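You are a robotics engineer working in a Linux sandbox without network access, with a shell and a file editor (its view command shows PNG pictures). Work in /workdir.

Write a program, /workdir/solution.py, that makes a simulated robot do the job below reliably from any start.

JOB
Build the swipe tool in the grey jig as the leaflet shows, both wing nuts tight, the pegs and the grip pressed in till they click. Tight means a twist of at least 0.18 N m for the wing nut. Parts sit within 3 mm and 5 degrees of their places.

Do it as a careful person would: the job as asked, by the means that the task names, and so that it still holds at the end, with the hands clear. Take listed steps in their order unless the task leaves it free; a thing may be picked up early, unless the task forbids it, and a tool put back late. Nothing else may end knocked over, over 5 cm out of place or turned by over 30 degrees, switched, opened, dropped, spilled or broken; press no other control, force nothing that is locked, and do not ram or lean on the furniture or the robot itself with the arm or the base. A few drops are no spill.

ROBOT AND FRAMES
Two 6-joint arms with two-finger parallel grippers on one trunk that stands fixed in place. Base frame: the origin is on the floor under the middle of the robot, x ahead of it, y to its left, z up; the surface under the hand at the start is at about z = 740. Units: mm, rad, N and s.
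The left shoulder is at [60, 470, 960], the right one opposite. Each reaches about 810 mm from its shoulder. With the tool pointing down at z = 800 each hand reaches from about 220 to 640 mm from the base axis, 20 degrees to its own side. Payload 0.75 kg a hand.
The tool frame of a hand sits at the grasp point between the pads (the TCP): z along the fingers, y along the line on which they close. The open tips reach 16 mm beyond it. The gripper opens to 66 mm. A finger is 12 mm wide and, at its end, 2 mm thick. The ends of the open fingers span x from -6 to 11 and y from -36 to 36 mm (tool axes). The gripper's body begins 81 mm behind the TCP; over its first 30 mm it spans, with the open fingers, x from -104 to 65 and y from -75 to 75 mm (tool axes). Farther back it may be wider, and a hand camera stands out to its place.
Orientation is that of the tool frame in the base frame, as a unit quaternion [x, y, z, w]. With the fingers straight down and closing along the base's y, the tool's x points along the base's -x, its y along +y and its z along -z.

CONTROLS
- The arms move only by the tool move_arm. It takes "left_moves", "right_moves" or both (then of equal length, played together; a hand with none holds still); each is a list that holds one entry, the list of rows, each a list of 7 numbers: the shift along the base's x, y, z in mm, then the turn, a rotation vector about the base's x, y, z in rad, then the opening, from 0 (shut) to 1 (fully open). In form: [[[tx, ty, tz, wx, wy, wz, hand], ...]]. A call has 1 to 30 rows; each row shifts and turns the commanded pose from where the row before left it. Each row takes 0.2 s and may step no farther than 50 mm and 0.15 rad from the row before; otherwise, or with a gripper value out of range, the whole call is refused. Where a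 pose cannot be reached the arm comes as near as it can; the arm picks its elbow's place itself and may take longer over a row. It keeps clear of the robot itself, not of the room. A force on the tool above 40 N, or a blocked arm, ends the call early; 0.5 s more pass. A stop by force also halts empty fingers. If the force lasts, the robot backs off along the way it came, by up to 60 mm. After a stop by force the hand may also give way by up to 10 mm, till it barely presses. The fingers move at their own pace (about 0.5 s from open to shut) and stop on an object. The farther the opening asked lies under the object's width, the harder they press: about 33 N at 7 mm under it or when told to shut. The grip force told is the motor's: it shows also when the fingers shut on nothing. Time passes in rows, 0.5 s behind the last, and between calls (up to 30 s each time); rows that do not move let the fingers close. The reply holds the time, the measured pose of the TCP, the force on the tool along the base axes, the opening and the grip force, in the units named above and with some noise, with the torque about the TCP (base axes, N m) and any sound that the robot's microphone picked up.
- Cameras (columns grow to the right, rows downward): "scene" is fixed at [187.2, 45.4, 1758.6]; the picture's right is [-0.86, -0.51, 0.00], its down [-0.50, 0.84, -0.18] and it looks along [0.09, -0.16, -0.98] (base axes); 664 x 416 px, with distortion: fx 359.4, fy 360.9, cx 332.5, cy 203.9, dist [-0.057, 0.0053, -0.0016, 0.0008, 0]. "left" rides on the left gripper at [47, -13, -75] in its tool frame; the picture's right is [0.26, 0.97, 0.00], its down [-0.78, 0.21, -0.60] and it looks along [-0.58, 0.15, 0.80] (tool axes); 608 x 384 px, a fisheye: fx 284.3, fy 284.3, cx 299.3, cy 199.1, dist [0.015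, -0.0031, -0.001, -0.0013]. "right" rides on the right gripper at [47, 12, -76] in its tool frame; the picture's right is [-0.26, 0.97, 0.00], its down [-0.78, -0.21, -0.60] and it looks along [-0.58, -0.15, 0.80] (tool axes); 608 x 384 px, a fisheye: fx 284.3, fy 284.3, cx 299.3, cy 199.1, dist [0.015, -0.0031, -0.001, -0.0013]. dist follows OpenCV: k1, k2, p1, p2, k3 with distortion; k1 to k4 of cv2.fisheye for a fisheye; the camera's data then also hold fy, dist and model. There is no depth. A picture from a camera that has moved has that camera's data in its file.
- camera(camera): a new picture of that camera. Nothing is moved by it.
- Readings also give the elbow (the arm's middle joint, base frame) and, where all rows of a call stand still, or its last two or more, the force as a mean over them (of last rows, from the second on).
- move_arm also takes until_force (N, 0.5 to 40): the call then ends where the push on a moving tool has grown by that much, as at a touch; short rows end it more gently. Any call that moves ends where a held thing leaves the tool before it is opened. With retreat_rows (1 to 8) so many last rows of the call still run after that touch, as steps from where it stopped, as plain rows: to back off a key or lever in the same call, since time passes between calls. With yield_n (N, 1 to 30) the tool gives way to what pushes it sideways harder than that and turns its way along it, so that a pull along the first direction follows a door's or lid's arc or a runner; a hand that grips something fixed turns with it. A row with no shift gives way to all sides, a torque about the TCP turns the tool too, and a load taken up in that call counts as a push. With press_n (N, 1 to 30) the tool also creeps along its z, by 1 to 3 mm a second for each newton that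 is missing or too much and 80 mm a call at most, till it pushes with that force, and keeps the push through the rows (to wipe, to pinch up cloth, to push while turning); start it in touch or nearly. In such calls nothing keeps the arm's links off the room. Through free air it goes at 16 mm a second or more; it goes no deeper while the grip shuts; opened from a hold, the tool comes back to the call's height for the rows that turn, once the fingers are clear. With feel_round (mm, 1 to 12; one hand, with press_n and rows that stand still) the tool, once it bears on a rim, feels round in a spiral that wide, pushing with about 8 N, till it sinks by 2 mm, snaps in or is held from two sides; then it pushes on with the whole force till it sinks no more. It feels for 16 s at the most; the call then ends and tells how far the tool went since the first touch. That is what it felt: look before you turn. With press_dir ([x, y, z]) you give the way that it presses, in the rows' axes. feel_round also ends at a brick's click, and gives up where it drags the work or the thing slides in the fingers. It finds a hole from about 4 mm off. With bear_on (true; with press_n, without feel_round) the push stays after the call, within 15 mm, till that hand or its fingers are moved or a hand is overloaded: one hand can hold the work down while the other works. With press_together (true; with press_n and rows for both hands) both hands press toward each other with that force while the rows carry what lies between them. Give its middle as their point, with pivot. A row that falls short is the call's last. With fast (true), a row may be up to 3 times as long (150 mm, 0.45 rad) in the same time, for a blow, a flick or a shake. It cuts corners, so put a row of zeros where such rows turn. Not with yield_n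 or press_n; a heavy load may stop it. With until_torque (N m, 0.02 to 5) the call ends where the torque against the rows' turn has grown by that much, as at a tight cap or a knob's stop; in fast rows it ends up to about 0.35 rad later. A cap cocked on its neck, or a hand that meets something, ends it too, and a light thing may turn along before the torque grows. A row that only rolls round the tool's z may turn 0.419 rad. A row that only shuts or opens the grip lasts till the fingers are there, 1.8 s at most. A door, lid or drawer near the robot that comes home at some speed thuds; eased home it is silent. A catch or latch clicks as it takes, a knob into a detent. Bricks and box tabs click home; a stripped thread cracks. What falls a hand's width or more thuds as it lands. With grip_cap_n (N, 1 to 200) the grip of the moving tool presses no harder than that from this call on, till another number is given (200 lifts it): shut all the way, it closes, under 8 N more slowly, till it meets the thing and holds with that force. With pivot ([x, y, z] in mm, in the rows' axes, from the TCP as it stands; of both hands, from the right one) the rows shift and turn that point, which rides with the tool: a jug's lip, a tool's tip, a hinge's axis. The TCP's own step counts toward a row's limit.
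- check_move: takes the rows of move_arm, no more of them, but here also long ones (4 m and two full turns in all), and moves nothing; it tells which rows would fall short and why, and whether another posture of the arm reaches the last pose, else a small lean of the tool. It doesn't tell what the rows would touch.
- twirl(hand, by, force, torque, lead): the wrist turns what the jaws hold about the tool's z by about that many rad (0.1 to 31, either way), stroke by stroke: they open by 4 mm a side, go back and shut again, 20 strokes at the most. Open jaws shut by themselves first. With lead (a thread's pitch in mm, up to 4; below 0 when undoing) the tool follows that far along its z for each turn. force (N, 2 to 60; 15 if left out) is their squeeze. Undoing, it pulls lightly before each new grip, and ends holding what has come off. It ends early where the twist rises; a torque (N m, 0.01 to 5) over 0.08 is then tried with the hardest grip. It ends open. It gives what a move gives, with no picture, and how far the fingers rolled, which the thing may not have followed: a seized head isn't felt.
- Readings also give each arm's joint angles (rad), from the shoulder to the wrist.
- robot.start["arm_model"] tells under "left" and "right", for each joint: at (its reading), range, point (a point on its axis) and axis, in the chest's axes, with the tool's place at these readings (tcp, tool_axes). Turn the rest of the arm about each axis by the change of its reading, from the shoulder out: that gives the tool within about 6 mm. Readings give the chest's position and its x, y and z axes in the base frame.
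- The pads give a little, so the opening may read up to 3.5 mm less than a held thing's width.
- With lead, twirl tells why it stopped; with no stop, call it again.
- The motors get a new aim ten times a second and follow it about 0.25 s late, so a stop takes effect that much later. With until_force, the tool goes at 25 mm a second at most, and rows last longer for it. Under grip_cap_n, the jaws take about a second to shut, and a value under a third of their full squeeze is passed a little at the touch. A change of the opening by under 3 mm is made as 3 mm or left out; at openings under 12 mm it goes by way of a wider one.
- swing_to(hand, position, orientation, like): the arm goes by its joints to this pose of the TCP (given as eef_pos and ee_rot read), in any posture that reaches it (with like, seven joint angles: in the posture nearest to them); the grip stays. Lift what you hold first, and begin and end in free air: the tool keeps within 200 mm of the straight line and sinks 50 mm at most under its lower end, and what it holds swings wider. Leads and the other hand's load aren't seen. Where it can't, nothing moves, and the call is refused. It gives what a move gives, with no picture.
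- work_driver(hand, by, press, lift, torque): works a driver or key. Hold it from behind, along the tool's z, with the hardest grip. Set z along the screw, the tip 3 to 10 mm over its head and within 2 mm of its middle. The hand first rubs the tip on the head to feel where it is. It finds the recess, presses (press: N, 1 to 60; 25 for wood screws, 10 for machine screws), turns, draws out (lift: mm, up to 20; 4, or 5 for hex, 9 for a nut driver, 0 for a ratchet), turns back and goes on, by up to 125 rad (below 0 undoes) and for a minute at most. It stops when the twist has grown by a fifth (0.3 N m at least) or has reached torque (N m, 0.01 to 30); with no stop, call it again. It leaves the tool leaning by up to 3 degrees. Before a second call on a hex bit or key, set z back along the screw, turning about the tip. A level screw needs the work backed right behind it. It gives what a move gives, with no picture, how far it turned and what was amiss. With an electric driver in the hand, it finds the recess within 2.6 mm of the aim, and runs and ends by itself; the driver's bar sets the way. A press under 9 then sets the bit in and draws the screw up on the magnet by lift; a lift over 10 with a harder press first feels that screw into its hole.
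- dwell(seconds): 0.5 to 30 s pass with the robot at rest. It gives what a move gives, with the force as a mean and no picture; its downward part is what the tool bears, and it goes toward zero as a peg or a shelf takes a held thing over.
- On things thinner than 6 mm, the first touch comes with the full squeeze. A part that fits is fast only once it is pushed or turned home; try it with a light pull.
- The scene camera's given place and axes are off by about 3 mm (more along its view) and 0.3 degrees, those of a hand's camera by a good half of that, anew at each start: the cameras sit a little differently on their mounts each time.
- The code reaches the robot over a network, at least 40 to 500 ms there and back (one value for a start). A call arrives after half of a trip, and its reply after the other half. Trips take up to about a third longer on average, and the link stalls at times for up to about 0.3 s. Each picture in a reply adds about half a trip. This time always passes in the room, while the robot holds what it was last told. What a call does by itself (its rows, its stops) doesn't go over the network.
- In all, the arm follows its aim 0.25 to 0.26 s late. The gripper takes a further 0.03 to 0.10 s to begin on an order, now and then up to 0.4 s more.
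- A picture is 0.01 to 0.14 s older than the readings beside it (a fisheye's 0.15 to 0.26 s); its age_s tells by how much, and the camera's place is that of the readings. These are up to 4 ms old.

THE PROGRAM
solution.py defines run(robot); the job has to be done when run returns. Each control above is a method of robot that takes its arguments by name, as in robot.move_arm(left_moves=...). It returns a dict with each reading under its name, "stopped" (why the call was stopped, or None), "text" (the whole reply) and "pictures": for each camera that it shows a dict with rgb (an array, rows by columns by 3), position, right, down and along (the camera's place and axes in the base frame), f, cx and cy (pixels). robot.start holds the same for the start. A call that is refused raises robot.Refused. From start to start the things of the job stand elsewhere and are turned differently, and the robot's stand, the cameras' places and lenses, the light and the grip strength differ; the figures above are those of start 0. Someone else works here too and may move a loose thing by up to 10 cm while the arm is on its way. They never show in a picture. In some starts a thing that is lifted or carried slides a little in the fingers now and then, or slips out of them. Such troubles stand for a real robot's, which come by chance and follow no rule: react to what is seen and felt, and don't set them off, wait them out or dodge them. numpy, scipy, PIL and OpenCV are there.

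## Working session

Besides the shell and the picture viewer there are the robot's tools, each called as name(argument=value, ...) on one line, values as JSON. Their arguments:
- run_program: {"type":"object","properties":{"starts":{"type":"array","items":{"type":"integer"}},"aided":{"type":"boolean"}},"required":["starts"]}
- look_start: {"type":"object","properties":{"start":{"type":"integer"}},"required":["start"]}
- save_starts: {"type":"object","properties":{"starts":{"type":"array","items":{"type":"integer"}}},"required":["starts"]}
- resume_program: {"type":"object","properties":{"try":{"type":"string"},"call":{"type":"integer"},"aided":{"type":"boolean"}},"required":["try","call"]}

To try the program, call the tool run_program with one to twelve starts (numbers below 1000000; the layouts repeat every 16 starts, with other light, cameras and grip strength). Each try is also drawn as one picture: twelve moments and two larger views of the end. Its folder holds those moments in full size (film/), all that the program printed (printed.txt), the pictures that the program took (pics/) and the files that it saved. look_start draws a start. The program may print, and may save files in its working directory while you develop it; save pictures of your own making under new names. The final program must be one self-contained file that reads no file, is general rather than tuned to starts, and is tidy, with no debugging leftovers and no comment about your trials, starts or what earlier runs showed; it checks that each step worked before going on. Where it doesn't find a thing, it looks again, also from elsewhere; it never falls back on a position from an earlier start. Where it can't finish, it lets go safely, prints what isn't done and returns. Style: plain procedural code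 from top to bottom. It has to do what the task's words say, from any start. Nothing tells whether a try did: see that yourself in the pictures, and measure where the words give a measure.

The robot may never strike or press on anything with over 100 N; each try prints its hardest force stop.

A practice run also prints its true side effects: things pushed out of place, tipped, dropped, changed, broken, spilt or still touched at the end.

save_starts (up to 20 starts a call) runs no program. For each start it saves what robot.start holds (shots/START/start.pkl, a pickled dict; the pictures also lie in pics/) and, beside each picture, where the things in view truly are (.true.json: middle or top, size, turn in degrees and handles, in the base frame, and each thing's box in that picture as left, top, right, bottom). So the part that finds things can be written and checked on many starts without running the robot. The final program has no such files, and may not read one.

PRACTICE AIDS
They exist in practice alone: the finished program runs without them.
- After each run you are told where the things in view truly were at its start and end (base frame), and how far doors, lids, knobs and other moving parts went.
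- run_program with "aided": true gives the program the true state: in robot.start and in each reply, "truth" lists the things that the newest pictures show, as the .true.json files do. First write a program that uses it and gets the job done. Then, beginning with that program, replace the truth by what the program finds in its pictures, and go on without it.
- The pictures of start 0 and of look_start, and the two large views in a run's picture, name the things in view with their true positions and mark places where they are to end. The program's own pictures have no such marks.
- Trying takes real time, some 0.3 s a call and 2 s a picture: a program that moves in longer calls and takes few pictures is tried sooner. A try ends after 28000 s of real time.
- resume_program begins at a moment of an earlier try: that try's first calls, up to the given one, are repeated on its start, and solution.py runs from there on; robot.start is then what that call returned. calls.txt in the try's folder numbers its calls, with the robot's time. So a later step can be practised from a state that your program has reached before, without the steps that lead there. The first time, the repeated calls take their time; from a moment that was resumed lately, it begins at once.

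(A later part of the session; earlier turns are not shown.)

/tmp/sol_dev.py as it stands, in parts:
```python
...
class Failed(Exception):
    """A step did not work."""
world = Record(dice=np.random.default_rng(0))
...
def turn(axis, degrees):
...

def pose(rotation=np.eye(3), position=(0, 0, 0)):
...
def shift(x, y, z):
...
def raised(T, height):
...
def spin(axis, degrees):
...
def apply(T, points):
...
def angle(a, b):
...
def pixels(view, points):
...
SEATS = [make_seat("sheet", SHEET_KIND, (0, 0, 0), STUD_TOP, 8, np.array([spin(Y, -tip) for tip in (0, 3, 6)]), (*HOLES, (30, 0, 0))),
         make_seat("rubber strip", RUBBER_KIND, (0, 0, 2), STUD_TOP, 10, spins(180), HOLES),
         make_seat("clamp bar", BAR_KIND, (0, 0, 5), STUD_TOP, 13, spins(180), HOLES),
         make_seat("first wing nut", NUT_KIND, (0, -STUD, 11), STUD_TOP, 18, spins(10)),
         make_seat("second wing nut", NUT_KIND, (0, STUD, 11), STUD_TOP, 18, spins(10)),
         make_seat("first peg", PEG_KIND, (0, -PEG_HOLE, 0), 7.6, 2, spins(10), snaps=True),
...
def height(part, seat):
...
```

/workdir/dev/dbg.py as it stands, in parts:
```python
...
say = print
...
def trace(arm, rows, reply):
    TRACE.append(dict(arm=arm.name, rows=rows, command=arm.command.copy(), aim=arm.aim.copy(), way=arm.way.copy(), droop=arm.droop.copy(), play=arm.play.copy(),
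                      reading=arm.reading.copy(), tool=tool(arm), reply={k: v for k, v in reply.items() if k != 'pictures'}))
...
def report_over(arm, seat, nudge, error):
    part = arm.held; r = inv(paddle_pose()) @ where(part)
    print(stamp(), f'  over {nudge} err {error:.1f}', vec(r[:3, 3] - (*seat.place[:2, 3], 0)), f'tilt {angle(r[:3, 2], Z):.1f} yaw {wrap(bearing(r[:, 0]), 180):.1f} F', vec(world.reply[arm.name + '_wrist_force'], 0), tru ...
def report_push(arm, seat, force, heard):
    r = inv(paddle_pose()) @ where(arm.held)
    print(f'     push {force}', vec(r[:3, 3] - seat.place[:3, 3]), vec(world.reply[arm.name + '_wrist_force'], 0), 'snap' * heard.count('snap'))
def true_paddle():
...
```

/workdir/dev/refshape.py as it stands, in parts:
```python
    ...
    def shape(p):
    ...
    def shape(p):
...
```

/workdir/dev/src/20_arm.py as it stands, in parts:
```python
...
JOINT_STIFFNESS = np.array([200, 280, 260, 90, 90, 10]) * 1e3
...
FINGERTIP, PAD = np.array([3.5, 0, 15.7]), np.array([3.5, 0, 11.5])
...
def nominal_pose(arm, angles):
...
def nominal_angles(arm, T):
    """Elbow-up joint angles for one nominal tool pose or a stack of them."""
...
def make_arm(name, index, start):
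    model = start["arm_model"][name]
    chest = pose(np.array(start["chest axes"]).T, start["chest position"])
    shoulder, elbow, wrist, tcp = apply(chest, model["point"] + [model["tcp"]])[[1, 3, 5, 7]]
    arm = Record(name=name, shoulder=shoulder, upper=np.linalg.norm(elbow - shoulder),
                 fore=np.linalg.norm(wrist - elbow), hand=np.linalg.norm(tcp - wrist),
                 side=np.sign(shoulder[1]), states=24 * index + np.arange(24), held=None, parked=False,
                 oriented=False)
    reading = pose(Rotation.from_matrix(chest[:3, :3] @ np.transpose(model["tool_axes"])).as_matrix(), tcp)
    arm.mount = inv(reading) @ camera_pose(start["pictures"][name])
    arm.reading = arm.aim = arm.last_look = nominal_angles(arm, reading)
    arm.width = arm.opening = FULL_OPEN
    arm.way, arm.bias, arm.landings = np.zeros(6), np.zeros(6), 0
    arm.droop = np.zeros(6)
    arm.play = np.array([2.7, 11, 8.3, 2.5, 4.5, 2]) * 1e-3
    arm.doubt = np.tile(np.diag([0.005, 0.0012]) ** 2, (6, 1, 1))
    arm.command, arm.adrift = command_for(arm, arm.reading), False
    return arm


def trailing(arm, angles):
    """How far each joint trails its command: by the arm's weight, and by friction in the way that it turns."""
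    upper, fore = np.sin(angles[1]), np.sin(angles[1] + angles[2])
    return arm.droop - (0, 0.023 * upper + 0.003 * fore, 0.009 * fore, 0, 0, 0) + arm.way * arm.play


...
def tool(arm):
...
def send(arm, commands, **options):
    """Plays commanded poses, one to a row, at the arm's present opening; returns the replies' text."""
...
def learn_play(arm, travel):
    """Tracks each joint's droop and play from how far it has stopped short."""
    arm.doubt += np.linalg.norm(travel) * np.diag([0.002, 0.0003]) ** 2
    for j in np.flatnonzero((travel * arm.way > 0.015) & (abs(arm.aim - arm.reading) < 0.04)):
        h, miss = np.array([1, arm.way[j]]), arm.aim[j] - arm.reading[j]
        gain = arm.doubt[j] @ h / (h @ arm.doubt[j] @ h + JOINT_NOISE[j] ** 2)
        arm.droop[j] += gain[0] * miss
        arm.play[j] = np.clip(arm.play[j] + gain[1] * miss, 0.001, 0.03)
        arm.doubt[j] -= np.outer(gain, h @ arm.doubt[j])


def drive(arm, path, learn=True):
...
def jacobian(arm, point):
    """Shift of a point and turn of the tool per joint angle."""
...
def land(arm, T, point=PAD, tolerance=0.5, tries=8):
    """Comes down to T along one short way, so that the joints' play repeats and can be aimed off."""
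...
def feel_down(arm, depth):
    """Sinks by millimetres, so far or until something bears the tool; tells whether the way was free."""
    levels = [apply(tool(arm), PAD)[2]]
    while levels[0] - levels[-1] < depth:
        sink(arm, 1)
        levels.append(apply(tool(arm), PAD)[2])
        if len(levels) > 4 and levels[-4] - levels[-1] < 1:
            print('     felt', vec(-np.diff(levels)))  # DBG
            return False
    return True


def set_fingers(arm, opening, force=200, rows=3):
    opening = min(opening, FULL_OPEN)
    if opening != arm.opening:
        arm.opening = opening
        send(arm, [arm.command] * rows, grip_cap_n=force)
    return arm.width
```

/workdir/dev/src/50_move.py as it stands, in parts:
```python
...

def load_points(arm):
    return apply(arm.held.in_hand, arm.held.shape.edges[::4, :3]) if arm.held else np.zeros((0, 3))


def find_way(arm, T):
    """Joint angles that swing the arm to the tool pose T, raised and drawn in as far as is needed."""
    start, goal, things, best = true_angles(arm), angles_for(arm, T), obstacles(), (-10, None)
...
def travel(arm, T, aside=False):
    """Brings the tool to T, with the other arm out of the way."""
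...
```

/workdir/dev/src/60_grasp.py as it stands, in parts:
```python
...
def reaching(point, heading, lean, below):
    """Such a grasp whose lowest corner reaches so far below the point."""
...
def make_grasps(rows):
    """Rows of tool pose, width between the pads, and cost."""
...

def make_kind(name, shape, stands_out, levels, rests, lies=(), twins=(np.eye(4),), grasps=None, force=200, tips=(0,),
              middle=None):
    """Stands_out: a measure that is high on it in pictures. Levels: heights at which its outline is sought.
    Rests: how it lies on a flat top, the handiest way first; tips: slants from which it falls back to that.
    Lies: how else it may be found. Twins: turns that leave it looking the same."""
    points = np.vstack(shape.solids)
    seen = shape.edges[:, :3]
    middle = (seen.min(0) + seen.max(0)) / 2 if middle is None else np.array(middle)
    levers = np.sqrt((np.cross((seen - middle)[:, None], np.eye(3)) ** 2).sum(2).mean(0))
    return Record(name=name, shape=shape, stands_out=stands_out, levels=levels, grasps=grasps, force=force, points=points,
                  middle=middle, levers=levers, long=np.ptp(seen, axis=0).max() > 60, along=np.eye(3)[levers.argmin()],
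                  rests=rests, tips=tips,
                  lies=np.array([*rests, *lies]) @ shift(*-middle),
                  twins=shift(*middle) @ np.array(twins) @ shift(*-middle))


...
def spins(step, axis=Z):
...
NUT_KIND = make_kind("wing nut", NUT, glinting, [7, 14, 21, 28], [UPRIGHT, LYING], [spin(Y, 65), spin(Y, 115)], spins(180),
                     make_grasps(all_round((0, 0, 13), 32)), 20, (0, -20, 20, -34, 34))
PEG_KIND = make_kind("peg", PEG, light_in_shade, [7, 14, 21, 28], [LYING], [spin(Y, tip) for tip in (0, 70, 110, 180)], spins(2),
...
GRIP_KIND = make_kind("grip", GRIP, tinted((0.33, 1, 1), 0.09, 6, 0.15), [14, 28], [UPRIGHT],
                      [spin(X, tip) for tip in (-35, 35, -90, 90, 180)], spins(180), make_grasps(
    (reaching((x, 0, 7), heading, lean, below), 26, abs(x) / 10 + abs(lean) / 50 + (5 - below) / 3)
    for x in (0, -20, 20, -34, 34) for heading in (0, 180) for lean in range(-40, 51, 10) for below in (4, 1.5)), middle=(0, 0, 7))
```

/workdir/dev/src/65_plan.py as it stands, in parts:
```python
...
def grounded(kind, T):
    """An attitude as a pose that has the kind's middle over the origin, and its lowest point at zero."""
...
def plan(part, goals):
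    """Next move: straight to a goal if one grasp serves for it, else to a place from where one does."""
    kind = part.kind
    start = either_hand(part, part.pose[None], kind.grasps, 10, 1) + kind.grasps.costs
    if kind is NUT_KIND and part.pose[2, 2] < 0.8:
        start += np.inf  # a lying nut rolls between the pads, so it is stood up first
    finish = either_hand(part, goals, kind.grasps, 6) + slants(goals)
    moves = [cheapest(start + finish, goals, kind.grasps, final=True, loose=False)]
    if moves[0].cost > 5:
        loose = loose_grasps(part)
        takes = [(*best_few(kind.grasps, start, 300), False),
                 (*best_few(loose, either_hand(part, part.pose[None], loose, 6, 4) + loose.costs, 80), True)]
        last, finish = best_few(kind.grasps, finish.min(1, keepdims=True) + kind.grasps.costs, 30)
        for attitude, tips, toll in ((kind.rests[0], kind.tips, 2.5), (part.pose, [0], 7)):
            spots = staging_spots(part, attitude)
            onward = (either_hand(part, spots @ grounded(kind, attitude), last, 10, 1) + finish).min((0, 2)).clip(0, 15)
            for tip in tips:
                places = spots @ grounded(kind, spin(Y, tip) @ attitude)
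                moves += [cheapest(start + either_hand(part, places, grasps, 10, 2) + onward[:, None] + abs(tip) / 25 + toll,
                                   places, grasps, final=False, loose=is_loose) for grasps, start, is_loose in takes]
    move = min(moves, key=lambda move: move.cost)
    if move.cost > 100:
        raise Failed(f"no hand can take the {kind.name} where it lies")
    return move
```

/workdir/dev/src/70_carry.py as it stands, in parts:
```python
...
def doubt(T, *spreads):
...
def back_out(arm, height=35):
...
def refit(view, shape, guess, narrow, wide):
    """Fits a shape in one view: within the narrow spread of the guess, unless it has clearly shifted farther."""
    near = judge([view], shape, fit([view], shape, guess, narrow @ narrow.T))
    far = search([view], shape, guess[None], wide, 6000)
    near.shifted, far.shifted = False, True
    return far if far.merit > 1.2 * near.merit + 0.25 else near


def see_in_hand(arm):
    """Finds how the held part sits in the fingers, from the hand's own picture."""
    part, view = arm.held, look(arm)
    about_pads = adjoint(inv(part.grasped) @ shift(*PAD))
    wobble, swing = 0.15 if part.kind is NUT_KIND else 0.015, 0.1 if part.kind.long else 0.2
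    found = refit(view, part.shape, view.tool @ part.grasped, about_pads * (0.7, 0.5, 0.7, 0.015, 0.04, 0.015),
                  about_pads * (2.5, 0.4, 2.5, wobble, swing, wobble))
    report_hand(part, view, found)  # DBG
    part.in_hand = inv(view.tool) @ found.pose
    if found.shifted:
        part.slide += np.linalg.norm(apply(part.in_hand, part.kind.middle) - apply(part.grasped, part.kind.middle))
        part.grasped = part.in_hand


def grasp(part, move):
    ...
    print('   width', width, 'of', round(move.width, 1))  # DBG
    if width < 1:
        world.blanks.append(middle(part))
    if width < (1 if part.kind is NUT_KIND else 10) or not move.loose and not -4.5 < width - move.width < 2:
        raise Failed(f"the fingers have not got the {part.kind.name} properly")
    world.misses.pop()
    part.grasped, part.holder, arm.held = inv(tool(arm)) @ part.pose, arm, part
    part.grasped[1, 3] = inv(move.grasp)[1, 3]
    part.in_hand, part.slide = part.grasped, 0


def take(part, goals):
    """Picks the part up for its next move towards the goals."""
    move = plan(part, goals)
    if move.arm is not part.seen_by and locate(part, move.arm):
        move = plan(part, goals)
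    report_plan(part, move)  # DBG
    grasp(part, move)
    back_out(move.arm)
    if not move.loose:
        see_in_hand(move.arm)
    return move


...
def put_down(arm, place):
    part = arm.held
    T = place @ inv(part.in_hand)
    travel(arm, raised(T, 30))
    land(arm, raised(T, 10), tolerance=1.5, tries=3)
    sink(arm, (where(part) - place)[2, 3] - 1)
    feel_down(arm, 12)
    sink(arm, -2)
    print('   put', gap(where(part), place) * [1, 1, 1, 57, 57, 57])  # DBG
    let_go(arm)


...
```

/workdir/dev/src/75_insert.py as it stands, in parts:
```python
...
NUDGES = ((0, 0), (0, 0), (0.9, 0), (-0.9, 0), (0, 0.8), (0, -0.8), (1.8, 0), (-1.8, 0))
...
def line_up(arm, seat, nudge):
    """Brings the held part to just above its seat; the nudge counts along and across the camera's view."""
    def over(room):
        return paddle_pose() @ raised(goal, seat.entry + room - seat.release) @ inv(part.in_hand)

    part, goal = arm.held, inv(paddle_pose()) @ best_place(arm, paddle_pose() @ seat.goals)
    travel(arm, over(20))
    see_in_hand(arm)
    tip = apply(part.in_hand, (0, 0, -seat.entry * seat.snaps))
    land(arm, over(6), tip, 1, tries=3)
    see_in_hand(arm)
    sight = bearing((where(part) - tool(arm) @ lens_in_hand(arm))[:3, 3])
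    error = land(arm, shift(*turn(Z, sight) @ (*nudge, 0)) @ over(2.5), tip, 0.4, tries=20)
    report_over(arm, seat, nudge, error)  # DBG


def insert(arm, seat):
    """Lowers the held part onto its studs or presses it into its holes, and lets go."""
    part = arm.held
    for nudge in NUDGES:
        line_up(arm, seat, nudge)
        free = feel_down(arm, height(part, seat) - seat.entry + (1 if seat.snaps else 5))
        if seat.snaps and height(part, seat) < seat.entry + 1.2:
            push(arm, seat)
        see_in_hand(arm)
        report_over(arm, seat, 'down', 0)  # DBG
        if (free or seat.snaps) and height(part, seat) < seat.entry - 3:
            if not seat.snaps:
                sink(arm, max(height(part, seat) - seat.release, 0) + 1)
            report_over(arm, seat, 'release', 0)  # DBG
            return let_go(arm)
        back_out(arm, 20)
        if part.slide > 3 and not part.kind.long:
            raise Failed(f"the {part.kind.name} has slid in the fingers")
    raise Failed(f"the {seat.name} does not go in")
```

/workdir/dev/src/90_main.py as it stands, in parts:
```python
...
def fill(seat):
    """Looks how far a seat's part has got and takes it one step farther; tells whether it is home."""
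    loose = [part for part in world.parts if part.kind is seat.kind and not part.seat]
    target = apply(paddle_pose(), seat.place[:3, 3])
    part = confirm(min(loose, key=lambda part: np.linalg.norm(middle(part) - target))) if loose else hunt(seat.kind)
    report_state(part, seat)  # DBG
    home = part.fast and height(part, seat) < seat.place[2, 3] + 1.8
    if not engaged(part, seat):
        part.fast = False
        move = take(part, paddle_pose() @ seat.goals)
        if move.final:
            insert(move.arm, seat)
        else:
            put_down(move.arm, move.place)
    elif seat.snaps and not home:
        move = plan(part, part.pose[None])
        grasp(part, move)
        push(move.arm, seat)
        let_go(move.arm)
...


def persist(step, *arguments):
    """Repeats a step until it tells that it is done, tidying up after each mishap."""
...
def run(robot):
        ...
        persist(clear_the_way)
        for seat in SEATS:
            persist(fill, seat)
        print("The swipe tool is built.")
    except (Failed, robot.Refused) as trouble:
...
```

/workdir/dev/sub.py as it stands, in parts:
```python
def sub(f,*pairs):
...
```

```bash
cd /workdir/dev; cp -r src /tmp/src_036; cat > /tmp/e1.py <<'E'
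from sub import sub
sub('src/20_arm.py',
("    arm.droop = np.zeros(6)\n", ""),
("    return arm.droop - (0, 0.023 * upper + 0.003 * fore, 0.009 * fore, 0, 0, 0) + arm.way * arm.play",
 "    return arm.way * arm.play - (0, 0.023 * upper + 0.003 * fore, 0.009 * fore, 0, 0, 0)"),
('''    """Tracks each joint's droop and play from how far it has stopped short."""
''','''    """Tracks the robot's commanded pose, and each joint's play, from how far the joints have stopped short."""
    command = nominal_angles(arm, arm.command)
'''),
("        arm.droop[j] += gain[0] * miss\n","        command[j] -= gain[0] * miss\n"),
("        arm.doubt[j] -= np.outer(gain, h @ arm.doubt[j])\n","        arm.doubt[j] -= np.outer(gain, h @ arm.doubt[j])\n    arm.command = nominal_pose(arm, command)\n"),
('''    """Sinks by millimetres, so far or until something bears the tool; tells whether the way was free."""
    levels = [apply(tool(arm), PAD)[2]]
''','''    """Sinks by millimetres, so far or until something bears the tool by some newtons; tells whether the way was free."""
    pads = apply(tool(arm), PAD)
    levels, patience = [pads[2]], max(round(2.7 * (jacobian(arm, pads)[2] ** 2 / JOINT_STIFFNESS).sum()), 3)
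'''),
("        if len(levels) > 4 and levels[-4] - levels[-1] < 1:","        if len(levels) > patience + 1 and levels[-1 - patience] - levels[-1] < 1:"),
('''def set_fingers(''','''def stir(arm):
    """Takes the tool round in a small spiral; tells whether it has sunk meanwhile."""
    base, level = arm.command, apply(tool(arm), PAD)[2]
    send(arm, [shift(*turn(Z, 45 * k) @ X * min(k / 4, 2.5)) @ base for k in range(1, 19)] + [base] * 2)
    print('     stirred', round(level - apply(tool(arm), PAD)[2], 1))  # DBG
    return apply(tool(arm), PAD)[2] < level - 1


def set_fingers('''))
sub('dbg.py',("droop=arm.droop.copy(), ","droop=np.zeros(6), "))
sub('src/70_carry.py',
('''    near.shifted, far.shifted = False, True
    return far if far.merit > 1.2 * near.merit + 0.25 else near''',
'''    near.shifted, far.shifted = False, True
    apart = np.subtract(*[pixels(view, apply(found.pose, shape.edges[:, :3])) for found in (near, far)])
    return far if far.merit > 1.2 * near.merit + 0.25 and np.linalg.norm(apart, axis=1).mean() > 3.5 else near'''),
('''    if found.shifted:
        part.slide += np.linalg.norm(apply(part.in_hand, part.kind.middle) - apply(part.grasped, part.kind.middle))
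        part.grasped = part.in_hand
''','''    if found.shifted:
        part.grasped, part.slid = part.in_hand, True
'''),
('''    part.in_hand, part.slide = part.grasped, 0
''','''    part.in_hand, part.slid = part.grasped, False
    part.dangle = move.loose * np.linalg.norm(apply(part.in_hand, part.kind.points) - PAD, axis=1).max() * part.kind.long
'''),
("    back_out(move.arm)\n    if not move.loose:","    back_out(move.arm, 35 + part.dangle)\n    if not move.loose:"),
("    travel(arm, raised(T, 30))\n    land(arm, raised(T, 10)","    travel(arm, raised(T, 30 + part.dangle))\n    land(arm, raised(T, 10)"),
)
sub('src/50_move.py',
('''def load_points(arm):
    return apply(arm.held.in_hand, arm.held.shape.edges[::4, :3]) if arm.held else np.zeros((0, 3))
''','''def load_points(arm):
    """Points of the held part, and of the circle that it may sweep if it dangles."""
    if not arm.held:
        return np.zeros((0, 3))
    return np.vstack([apply(arm.held.in_hand, arm.held.shape.edges[::4, :3]), PAD + arm.held.dangle * spins(15, Y)[:, :3, 0]])
'''))
sub('src/75_insert.py',
('''    land(arm, over(6), tip, 1, tries=3)
    see_in_hand(arm)
''','''    land(arm, over(6), tip, 1, tries=3)
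    see_in_hand(arm)
    if part.slid and not part.kind.long:
        raise Failed(f"the {part.kind.name} has slid in the fingers")
'''),
('''    part = arm.held
    for nudge in NUDGES:
        line_up(arm, seat, nudge)
        free = feel_down(arm, height(part, seat) - seat.entry + (1 if seat.snaps else 5))
''','''    part, level = arm.held, seat.entry - (1 if seat.snaps else 5)
    for nudge in NUDGES:
        line_up(arm, seat, nudge)
        free = feel_down(arm, height(part, seat) - level) or stir(arm) and feel_down(arm, height(part, seat) - level)
'''),
('''        if part.slide > 3 and not part.kind.long:
            raise Failed(f"the {part.kind.name} has slid in the fingers")
    raise''','''    raise'''))
sub('src/60_grasp.py',
('''def make_kind(name, shape, stands_out, levels, rests, lies=(), twins=(np.eye(4),), grasps=None, force=200, tips=(0,),
              middle=None):''','''def grip_grasps():
    """By the flanks from above or below, or by the top and between the pins where it lies on a flank."""
    return make_grasps((shift(0, 0, 7) @ spin(X, roll) @ reaching((x, 0, 0), heading, lean, below), 14 if roll % 180 else 26,
                        abs(x) / 10 + abs(lean) / 50 + (5 - below) / 3)
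                       for roll in (0, 90, 180, 270) for x in ([0] if roll else (0, -20, 20, -34, 34))
                       for heading in (0, 180) for lean in range(-50, 51, 10) for below in (4, 1.5))


def make_kind(name, shape, stands_out, levels, rests, lies=(), twins=(np.eye(4),), grasps=None, force=200, tips=(),
              middle=None):'''),
("rests=rests, tips=tips,","rests=rests, tips=[np.eye(4), *tips],"),
("20, (0, -20, 20, -34, 34))","20, [spin(Y, tip) for tip in (-20, 20, -34, 34)])"),
('''spins(180), make_grasps(
    (reaching((x, 0, 7), heading, lean, below), 26, abs(x) / 10 + abs(lean) / 50 + (5 - below) / 3)
    for x in (0, -20, 20, -34, 34) for heading in (0, 180) for lean in range(-40, 51, 10) for below in (4, 1.5)), middle=(0, 0, 7))''',
'''spins(180), grip_grasps(),
                      tips=[spin(axis, tip * way) for axis, tip in ((X, 34), (X, 56), (Y, 80)) for way in (-1, 1)],
                      middle=(0, 0, 7))'''))
sub('src/65_plan.py',
("(part.pose, [0], 7))","(part.pose, kind.tips[:1], 7))"),
("                places = spots @ grounded(kind, spin(Y, tip) @ attitude)\n","                places, risk = spots @ grounded(kind, tip @ attitude), angle(tip[:3, 2], Z) / 25\n"),
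("onward[:, None] + abs(tip) / 25 + toll,","onward[:, None] + risk + toll,"))
sub('src/90_main.py',
('''    loose = [part for part in world.parts if part.kind is seat.kind and not part.seat]
''','''    loose = [part for part in world.parts if part.kind is seat.kind and part.seat in (None, seat)]
'''),
('''    home = part.fast and height(part, seat) < seat.place[2, 3] + 1.8
''','''    part.seat = None
    home = part.fast and height(part, seat) < seat.place[2, 3] + 1.8 and angle(part.pose[:3, 2], Z) < (6 if seat.snaps else 12)
'''),
('''        for seat in SEATS:
            persist(fill, seat)
''','''        for seat in SEATS + SEATS[-3:-1]:  # the pegs are checked once more at the end
            persist(fill, seat)
'''))
sub('exp/full.py',('''        say('built\'''','''        for seat in SEATS[-3:-1]: persist(fill, seat)
        say('built\''''))
E
PYTHONPATH=. python3 /tmp/e1.py; cat exp/common.py; ls exp; python3 simplan.py "(2,7,8,9,10)" | grep -i 'grip\|^L' | cut -c1-150
```

```text
class Counted:
    def __init__(self, robot, calls=0): self.r, self.calls, self.Refused, self.start = robot, calls, robot.Refused, robot.start; self.seen = {(t['name'], tuple(t.get('centre', ()))): t for t in robot.start.get('truth', [])}
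    def __getattr__(self, name):
        def call(**k):
            self.calls += 1
            reply = getattr(self.r, name)(**k)
            for t in reply.get('truth', []): self.seen[t['name'], tuple(t.get('centre', ()))] = t
            if 'truth' in reply: self.truth = reply['truth']
            return reply
        return call
def checkpoint(name):
    robot = world.robot; d = {k: v for k, v in vars(world).items() if k not in ('robot', 'reply', 'views', 'layers')}
    class P(pickle.Pickler):
        def persistent_id(self, o):
            if o is Record: return 'Record'
            if any(o is s for s in SEATS): return 'SEATS[%d]' % SEATS.index(o)
            if isinstance(o, Record) and (hasattr(o, 'solids') or hasattr(o, 'twins')):
                for k, v in globals().items():
                    if v is o and k.isupper(): return k
    with open(f'cp_{name}.pkl', 'wb') as f: P(f).dump(d)
    print(f'== checkpoint {name} call {robot.calls} t={world.reply["time_s"]} cpu={time.process_time():.0f}')
def restore(blob):
    import io
    class U(pickle.Unpickler):
        def persistent_load(self, k): return eval(k)
    vars(world).update(U(io.BytesIO(blob)).load())
def begin(robot):
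    world.robot, world.jig_found, world.parts, world.furniture = Counted(robot), False, [], []; world.views = []
    debug_to_file()
    if RESUME:
        restore(zlib.decompress(base64.b64decode(RESUME[0]))); world.robot.calls = RESUME[1]; world.reply = robot.start
        return world.arms
    start_calibration()
    world.arms = [make_arm(n, i, robot.start) for i, n in enumerate(('left', 'right'))]
    return world.arms
def guarded(f):
    import traceback
    def run(robot):
        try: f(robot)
        except Exception: say(traceback.format_exc())
        finally: dump()
    return run
KINDS={'swipe sheet': SHEET_KIND, 'rubber strip': RUBBER_KIND, 'clamp bar': BAR_KIND, 'wing nut': NUT_KIND, 'guide peg': PEG_KIND, 'teal grip': GRIP_KIND}
common.py
e10.py
e11.py
e12.py
e13.py
e14.py
e15.py
e16.py
e17.py
e18.py
e19.py
e20.py
e21.py
e22.py
e23.py
e5.py
e7.py
e8.py
e9.py
full.py
probe.py
probe2.py
roll.py
snaps.py
touch.py
L2   sheet [479 206] l c15.6 40>40 @[-90 0]t0 | r c7.3 40>40 (2s)
  grip [ 618 -226] r~ c18.9 20>20 @[-100 -62]t34 | r c4.3 35>10 (1s)
L7   wing n [ 437 -335] r~ c7.9 20>50 @[-70 -62]t20 | r c0.5 20>20 (2s)
  grip [ 668 -279] r~ c10.1 30>30 @[-100 -62]t0 | r c0.9 0>0 (4s)
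L8   sheet [331 191] l c4.2 25>25 @[-90 0]t0 | r c0.8 15>15 (2s)
  grip [557 -11] l~ c11.9 50>50 @[-100 -62]t34 | r c3.9 34>0 (2s)
L9   wing n [ 475 -157] r~ c12.7 30>54 @[-70 -62]t34 | r c0.5 20>20 (2s)
  grip [ 647 -258] r~ c9.5 30>30 @[-100 -62]t0 | r c0.9 0>0 (3s)
L10   wing n [ 424 -119] r~ c12.9 10>10 @[-100 -62]t79 | r~ c7.8 10>49 @[-70 -62]t20 | r c0.7 30>30 (4s)
```

```bash
cd /workdir/dev; wc -l src/*; cat src/00_head.py src/10_math.py src/20_arm.py
```

```text
   28 src/00_head.py
   79 src/10_math.py
  254 src/20_arm.py
  172 src/30_cam.py
   29 src/35_shapes.py
   58 src/36_parts.py
   29 src/37_hand.py
  114 src/40_calib.py
   83 src/42_search.py
   69 src/45_find.py
  106 src/50_move.py
   68 src/55_survey.py
  108 src/60_grasp.py
   32 src/61_seats.py
  123 src/62_stock.py
   80 src/64_locate.py
  118 src/65_plan.py
  124 src/70_carry.py
   57 src/75_insert.py
  112 src/80_nut.py
   82 src/90_main.py
 1925 total
"""Builds the swipe tool in its jig: sheet, rubber strip, clamp bar, wing nuts, pegs, grip.

The jig serves as a calibration target: every hand-camera picture of it refines the arms' joint
offsets, so that all poses here are true poses in the base frame (mm, rad). Parts are located by
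fitting their edges to the pictures.
"""
from functools import lru_cache

import cv2
import numpy as np
from scipy.spatial import ConvexHull
from scipy.spatial.transform import Rotation

X, Y, Z = np.eye(3)
DOWN = np.diag([-1.0, 1.0, -1.0])
TABLE = 740.0


class Record:
    def __init__(self, **fields):
        vars(self).update(fields)


class Failed(Exception):
    """A step did not work."""


world = Record(dice=np.random.default_rng(0))
# ---------------------------------------------------------------- poses

def rot(vector):
    return cv2.Rodrigues(np.asarray(vector, float))[0]


def turn(axis, degrees):
    return rot(np.asarray(axis, float) * np.radians(degrees))


def pose(rotation=np.eye(3), position=(0, 0, 0)):
    T = np.eye(4)
    T[:3, :3], T[:3, 3] = rotation, position
    return T


def shift(x, y, z):
    return pose(position=(x, y, z))


def raised(T, height):
    return shift(0, 0, height) @ T


def spin(axis, degrees):
    return pose(turn(axis, degrees))


def inv(T):
    return pose(T[:3, :3].T, -T[:3, :3].T @ T[:3, 3])


def apply(T, points):
    return np.asarray(points, float) @ T[:3, :3].T + T[:3, 3]


def unit(v):
    return v / (np.sqrt(np.einsum("...i,...i", v, v))[..., None] + 1e-12)


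def gap(A, B):
    """Shift and rotation vector that lead from pose B to pose A."""
    return np.r_[A[:3, 3] - B[:3, 3], Rotation.from_matrix(A[:3, :3] @ B[:3, :3].T).as_rotvec()]


def small(twist):
    """Pose of a shift and rotation vector, or a stack of such."""
    T = np.zeros(twist.shape[:-1] + (4, 4))
    T[..., :3, :3] = Rotation.from_rotvec(twist[..., 3:].reshape(-1, 3)).as_matrix().reshape(T[..., :3, :3].shape)
    T[..., :3, 3], T[..., 3, 3] = twist[..., :3], 1
    return T


def blend(A, B, share):
    d = gap(B, A) * share
    return pose(rot(d[3:]) @ A[:3, :3], A[:3, 3] + d[:3])


def adjoint(T):
    """Carries a twist from the frame T to the frame that T is given in."""
    R = T[:3, :3]
    return np.block([[R, np.cross(T[:3, 3], R.T).T], [np.zeros((3, 3)), R]])


def facing(heading, lean=0.0, roll=0.0):
    """Tool pointing down, its tip leaning towards the heading (camera side low), all in degrees."""
    return turn(Z, heading) @ turn(Y, -lean) @ turn(X, roll) @ DOWN


def bearing(v):
    return np.degrees(np.arctan2(v[1], v[0]))


def angle(a, b):
    return np.degrees(np.arccos(np.clip(unit(a) @ unit(b), -1, 1)))


def wrap(degrees, period=360):
    return (degrees + period / 2) % period - period / 2
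# ---------------------------------------------------------------- arms

JOINT_AXES = (2, 1, 1, 2, 1, 2)
JOINT_LOW = np.array([-2.8, -1.3, 0.34, -2.85, 0.22, -2.9])
JOINT_HIGH = np.array([2.8, 1.4, 2.6, 2.85, 2.1, 2.9])
JOINT_NOISE = np.array([1.8, 1.8, 3, 6, 4, 7]) * 1e-3
BACK_OFF = np.array([8, 26, 20, 22, 18, 22]) * 1e-3
BIAS_LIMIT = np.array([8, 8, 10, 0.04, 0.04, 0.04])
JOINT_STIFFNESS = np.array([200, 280, 260, 90, 90, 10]) * 1e3
FULL_OPEN = 66.0
FINGERTIP, PAD = np.array([3.5, 0, 15.7]), np.array([3.5, 0, 11.5])


def chain(arm, angles):
    """Nominal tool pose, and the twist of each joint, for the given joint angles."""
    R, point, twists = np.eye(3), arm.shoulder, np.zeros((6, 6))
    for i, length in enumerate((0, arm.upper, arm.fore, 0, 0, arm.hand)):
        a = R[:, JOINT_AXES[i]]
        twists[:, i] = (point[1] * a[2] - point[2] * a[1], point[2] * a[0] - point[0] * a[2],
                        point[0] * a[1] - point[1] * a[0], *a)
        R = rot(a * angles[i]) @ R
        point = point + length * R[:, 2]
    return pose(R, point), twists


def nominal_pose(arm, angles):
    return chain(arm, angles)[0]


def nominal_angles(arm, T):
    """Elbow-up joint angles for one nominal tool pose or a stack of them."""
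    d = T[..., :3, 3] - arm.hand * T[..., :3, 2] - arm.shoulder
    a0, out = np.arctan2(d[..., 1], d[..., 0]), np.hypot(d[..., 0], d[..., 1])
    cosine = (out ** 2 + d[..., 2] ** 2 - arm.upper ** 2 - arm.fore ** 2) / (2 * arm.upper * arm.fore)
    a2 = np.arccos(np.clip(cosine, -1, 1))
    a1 = np.arctan2(out, d[..., 2]) - np.arctan2(arm.fore * np.sin(a2), arm.upper + arm.fore * np.cos(a2))
    c0, s0, c, s = np.cos(a0), np.sin(a0), np.cos(a1 + a2), np.sin(a1 + a2)
    back = np.stack([c0 * c, s0 * c, -s, -s0, c0, 0 * c, c0 * s, s0 * s, c], -1)
    M = back.reshape(a0.shape + (3, 3)) @ T[..., :3, :3]
    return np.stack([a0, a1, a2, np.arctan2(M[..., 1, 2], M[..., 0, 2]),
                     np.arccos(np.clip(M[..., 2, 2], -1, 1)), np.arctan2(M[..., 2, 1], -M[..., 2, 0])], -1)


def footing(arm):
    """How the whole arm truly stands, against its nominal place."""
    return shift(*arm.shoulder) @ small(world.state[arm.states[18:]]) @ shift(*-arm.shoulder)


def tool_at(arm, angles):
    return footing(arm) @ nominal_pose(arm, angles)


def angles_for(arm, T):
    return nominal_angles(arm, inv(footing(arm)) @ T)


def slack(arm, angles):
    """Distance of true joint angles from the nearest limit; negative where a pose is out of reach."""
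    angles = angles - world.state[arm.states[:6]]
    return np.minimum((angles - JOINT_LOW) * (1, 2, 0.45, 1, 1, 1), (JOINT_HIGH - angles) * (1, 2, 1, 1, 1, 1)).min(-1)


def reach(arm, tools):
    return slack(arm, angles_for(arm, tools))


def read_pose(name, reply):
    return pose(Rotation.from_quat(reply[name + "_ee_rot"]).as_matrix(), reply[name + "_eef_pos"])


def make_arm(name, index, start):
    model = start["arm_model"][name]
    chest = pose(np.array(start["chest axes"]).T, start["chest position"])
    shoulder, elbow, wrist, tcp = apply(chest, model["point"] + [model["tcp"]])[[1, 3, 5, 7]]
    arm = Record(name=name, shoulder=shoulder, upper=np.linalg.norm(elbow - shoulder),
                 fore=np.linalg.norm(wrist - elbow), hand=np.linalg.norm(tcp - wrist),
                 side=np.sign(shoulder[1]), states=24 * index + np.arange(24), held=None, parked=False,
                 oriented=False)
    reading = pose(Rotation.from_matrix(chest[:3, :3] @ np.transpose(model["tool_axes"])).as_matrix(), tcp)
    arm.mount = inv(reading) @ camera_pose(start["pictures"][name])
    arm.reading = arm.aim = arm.last_look = nominal_angles(arm, reading)
    arm.width = arm.opening = FULL_OPEN
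    arm.way, arm.bias, arm.landings = np.zeros(6), np.zeros(6), 0
    arm.play = np.array([2.7, 11, 8.3, 2.5, 4.5, 2]) * 1e-3
    arm.doubt = np.tile(np.diag([0.005, 0.0012]) ** 2, (6, 1, 1))
    arm.command, arm.adrift = command_for(arm, arm.reading), False
    return arm


def trailing(arm, angles):
    """How far each joint trails its command: by the arm's weight, and by friction in the way that it turns."""
    upper, fore = np.sin(angles[1]), np.sin(angles[1] + angles[2])
    return arm.way * arm.play - (0, 0.023 * upper + 0.003 * fore, 0.009 * fore, 0, 0, 0)


def command_for(arm, angles):
    return nominal_pose(arm, angles + trailing(arm, angles))


def offsets(arm, reading):
    """True minus read joint angles; the local part fades away from where it was last seen."""
    state = world.state[arm.states]
    return state[:6] + state[12:18] * np.exp(-np.linalg.norm(reading - arm.last_look) / LOCAL_RANGE)


def true_angles(arm):
    return arm.reading + offsets(arm, arm.reading)


def tool(arm):
    return tool_at(arm, true_angles(arm))


def note(reply):
    for arm in world.arms:
        arm.reading = nominal_angles(arm, read_pose(arm.name, reply))
        arm.width = reply[arm.name + "_width"]
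    world.reply = reply


def restart(arm):
    """The robot has given up its commanded pose; the next free move will show where that now is."""
    arm.aim, arm.way = arm.reading, np.zeros(6)
    arm.command, arm.adrift = command_for(arm, arm.reading), True


def send(arm, commands, **options):
    """Plays commanded poses, one to a row, at the arm's present opening; returns the replies' text."""
    rows = []
    for T in commands:
        step = gap(T, arm.command)
        parts = int(np.ceil(max(np.linalg.norm(step[:3]) / 48, np.linalg.norm(step[3:]) / 0.14, 1)))
        step = np.r_[(step[:3] / parts).round(1), (step[3:] / parts).round(4)]
        rows += [[*map(float, step), float(np.clip(arm.opening / FULL_OPEN, 0, 1))]] * parts
        arm.command = pose(rot(parts * step[3:]) @ arm.command[:3, :3], arm.command[:3, 3] + parts * step[:3])
    heard = ""
    for first in range(0, len(rows), 30):
        reply = world.robot.move_arm(**{arm.name + "_moves": [rows[first:first + 30]]}, **options)
        note(reply)
        heard += reply["text"]
        trace(arm, rows[first:first + 30], reply)  # DBG
        if reply["stopped"]:
            restart(arm)
            raise Failed(reply["stopped"].split(";")[0])
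    return heard


def learn_play(arm, travel):
    """Tracks the robot's commanded pose, and each joint's play, from how far the joints have stopped short."""
    command = nominal_angles(arm, arm.command)
    arm.doubt += np.linalg.norm(travel) * np.diag([0.002, 0.0003]) ** 2
    for j in np.flatnonzero((travel * arm.way > 0.015) & (abs(arm.aim - arm.reading) < 0.04)):
        h, miss = np.array([1, arm.way[j]]), arm.aim[j] - arm.reading[j]
        gain = arm.doubt[j] @ h / (h @ arm.doubt[j] @ h + JOINT_NOISE[j] ** 2)
        command[j] -= gain[0] * miss
        arm.play[j] = np.clip(arm.play[j] + gain[1] * miss, 0.001, 0.03)
        arm.doubt[j] -= np.outer(gain, h @ arm.doubt[j])
    arm.command = nominal_pose(arm, command)


def drive(arm, path, learn=True):
    """Follows true joint angles, leading each joint by its play in the way that it turns."""
    before, commands = arm.reading, []
    arm.aim, arm.way = arm.reading, np.zeros(6)
    for angles in path:
        step = angles - offsets(arm, angles - world.state[arm.states[:6]]) - arm.aim
        step[abs(step) < 3e-4] = 0
        arm.aim, arm.way = arm.aim + step, np.where(step == 0, arm.way, np.sign(step))
        commands.append(command_for(arm, arm.aim))
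    send(arm, commands + commands[-1:])
    if np.linalg.norm(gap(nominal_pose(arm, arm.aim), nominal_pose(arm, arm.reading)) * (1, 1, 1, 900, 900, 900)) > 35:
        print('   restart in drive', vec(gap(nominal_pose(arm, arm.aim), nominal_pose(arm, arm.reading)) * DEG))  # DBG
        restart(arm)
    elif arm.adrift:
        arm.command, arm.adrift = command_for(arm, arm.reading), (arm.way * (arm.reading - before))[1] < 0.015
    elif learn and arm.reading[2] > 0.55:
        learn_play(arm, arm.reading - before)


def line(arm, A, B, step=25.0):
    """Joint angles along the straight way between two tool poses."""
    d = gap(B, A)
    rows = int(np.ceil(max(np.linalg.norm(d[:3]), 250 * np.linalg.norm(d[3:]), 1e-3) / step))
    return angles_for(arm, np.array([blend(A, B, (k + 1) / rows) for k in range(rows)]))


def sweep(a, b):
    """Joint angles along the straight way between two postures."""
    rows = int(np.ceil(max((abs(b - a) * [600, 600, 500, 250, 300, 250]).max(), 1) / 28))
    return a + np.outer(np.arange(1, rows + 1) / rows, b - a)


def jacobian(arm, point):
    """Shift of a point and turn of the tool per joint angle."""
    twists = adjoint(footing(arm)) @ chain(arm, true_angles(arm))[1]
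    return np.vstack([twists[:3] + np.cross(twists[3:].T, point).T, twists[3:]])


def aimed_off(arm, T, point=PAD):
    """Joint angles to ask for, so that the tool's point gets to where it is at T."""
    return angles_for(arm, pose(rot(arm.bias[3:]) @ T[:3, :3], apply(T, point) + arm.bias[:3]) @ shift(*-point))


def land(arm, T, point=PAD, tolerance=0.5, tries=8):
    """Comes down to T along one short way, so that the joints' play repeats and can be aimed off."""
    back = angles_for(arm, raised(T, 14)) - angles_for(arm, T)
    back = np.where(back < 0, -1, 1) * np.maximum(abs(back), BACK_OFF)
    for attempt in range(tries):
        drive(arm, aimed_off(arm, T, point) + np.outer((1, 1, 0.58, 0.32, 0.16, 0.06, 0), back), learn=False)
        miss = gap(T @ shift(*point), tool(arm) @ shift(*point))
        arm.bias = np.clip(arm.bias + miss / (1.15 + 0.55 * min(arm.landings, 5)), -BIAS_LIMIT, BIAS_LIMIT)
        arm.landings += 1
        error = np.linalg.norm(miss * (1, 1, 0.2, 15, 15, 25))
        if error < tolerance * (1 + 0.06 * attempt):
            break
    if np.linalg.norm(miss[:3]) > 10:
        restart(arm)
        raise Failed(f"the {arm.name} arm falls short")
    return error


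def sink(arm, depth, step=6.0, up=Z):
    """Lowers the command straight down from a landing."""
    rows = int(abs(depth) / step) + 1
    send(arm, [shift(*-up * depth * min(k / rows, 1)) @ arm.command for k in range(1, rows + 2)])


def feel_down(arm, depth):
    """Sinks by millimetres, so far or until something bears the tool by some newtons; tells whether the way was free."""
    pads = apply(tool(arm), PAD)
    levels, patience = [pads[2]], max(round(2.7 * (jacobian(arm, pads)[2] ** 2 / JOINT_STIFFNESS).sum()), 3)
    while levels[0] - levels[-1] < depth:
        sink(arm, 1)
        levels.append(apply(tool(arm), PAD)[2])
        if len(levels) > patience + 1 and levels[-1 - patience] - levels[-1] < 1:
            print('     felt', vec(-np.diff(levels)))  # DBG
            return False
    return True


def stir(arm):
    """Takes the tool round in a small spiral; tells whether it has sunk meanwhile."""
    base, level = arm.command, apply(tool(arm), PAD)[2]
    send(arm, [shift(*turn(Z, 45 * k) @ X * min(k / 4, 2.5)) @ base for k in range(1, 19)] + [base] * 2)
    print('     stirred', round(level - apply(tool(arm), PAD)[2], 1))  # DBG
    return apply(tool(arm), PAD)[2] < level - 1


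def set_fingers(arm, opening, force=200, rows=3):
    opening = min(opening, FULL_OPEN)
    if opening != arm.opening:
        arm.opening = opening
        send(arm, [arm.command] * rows, grip_cap_n=force)
    return arm.width
```

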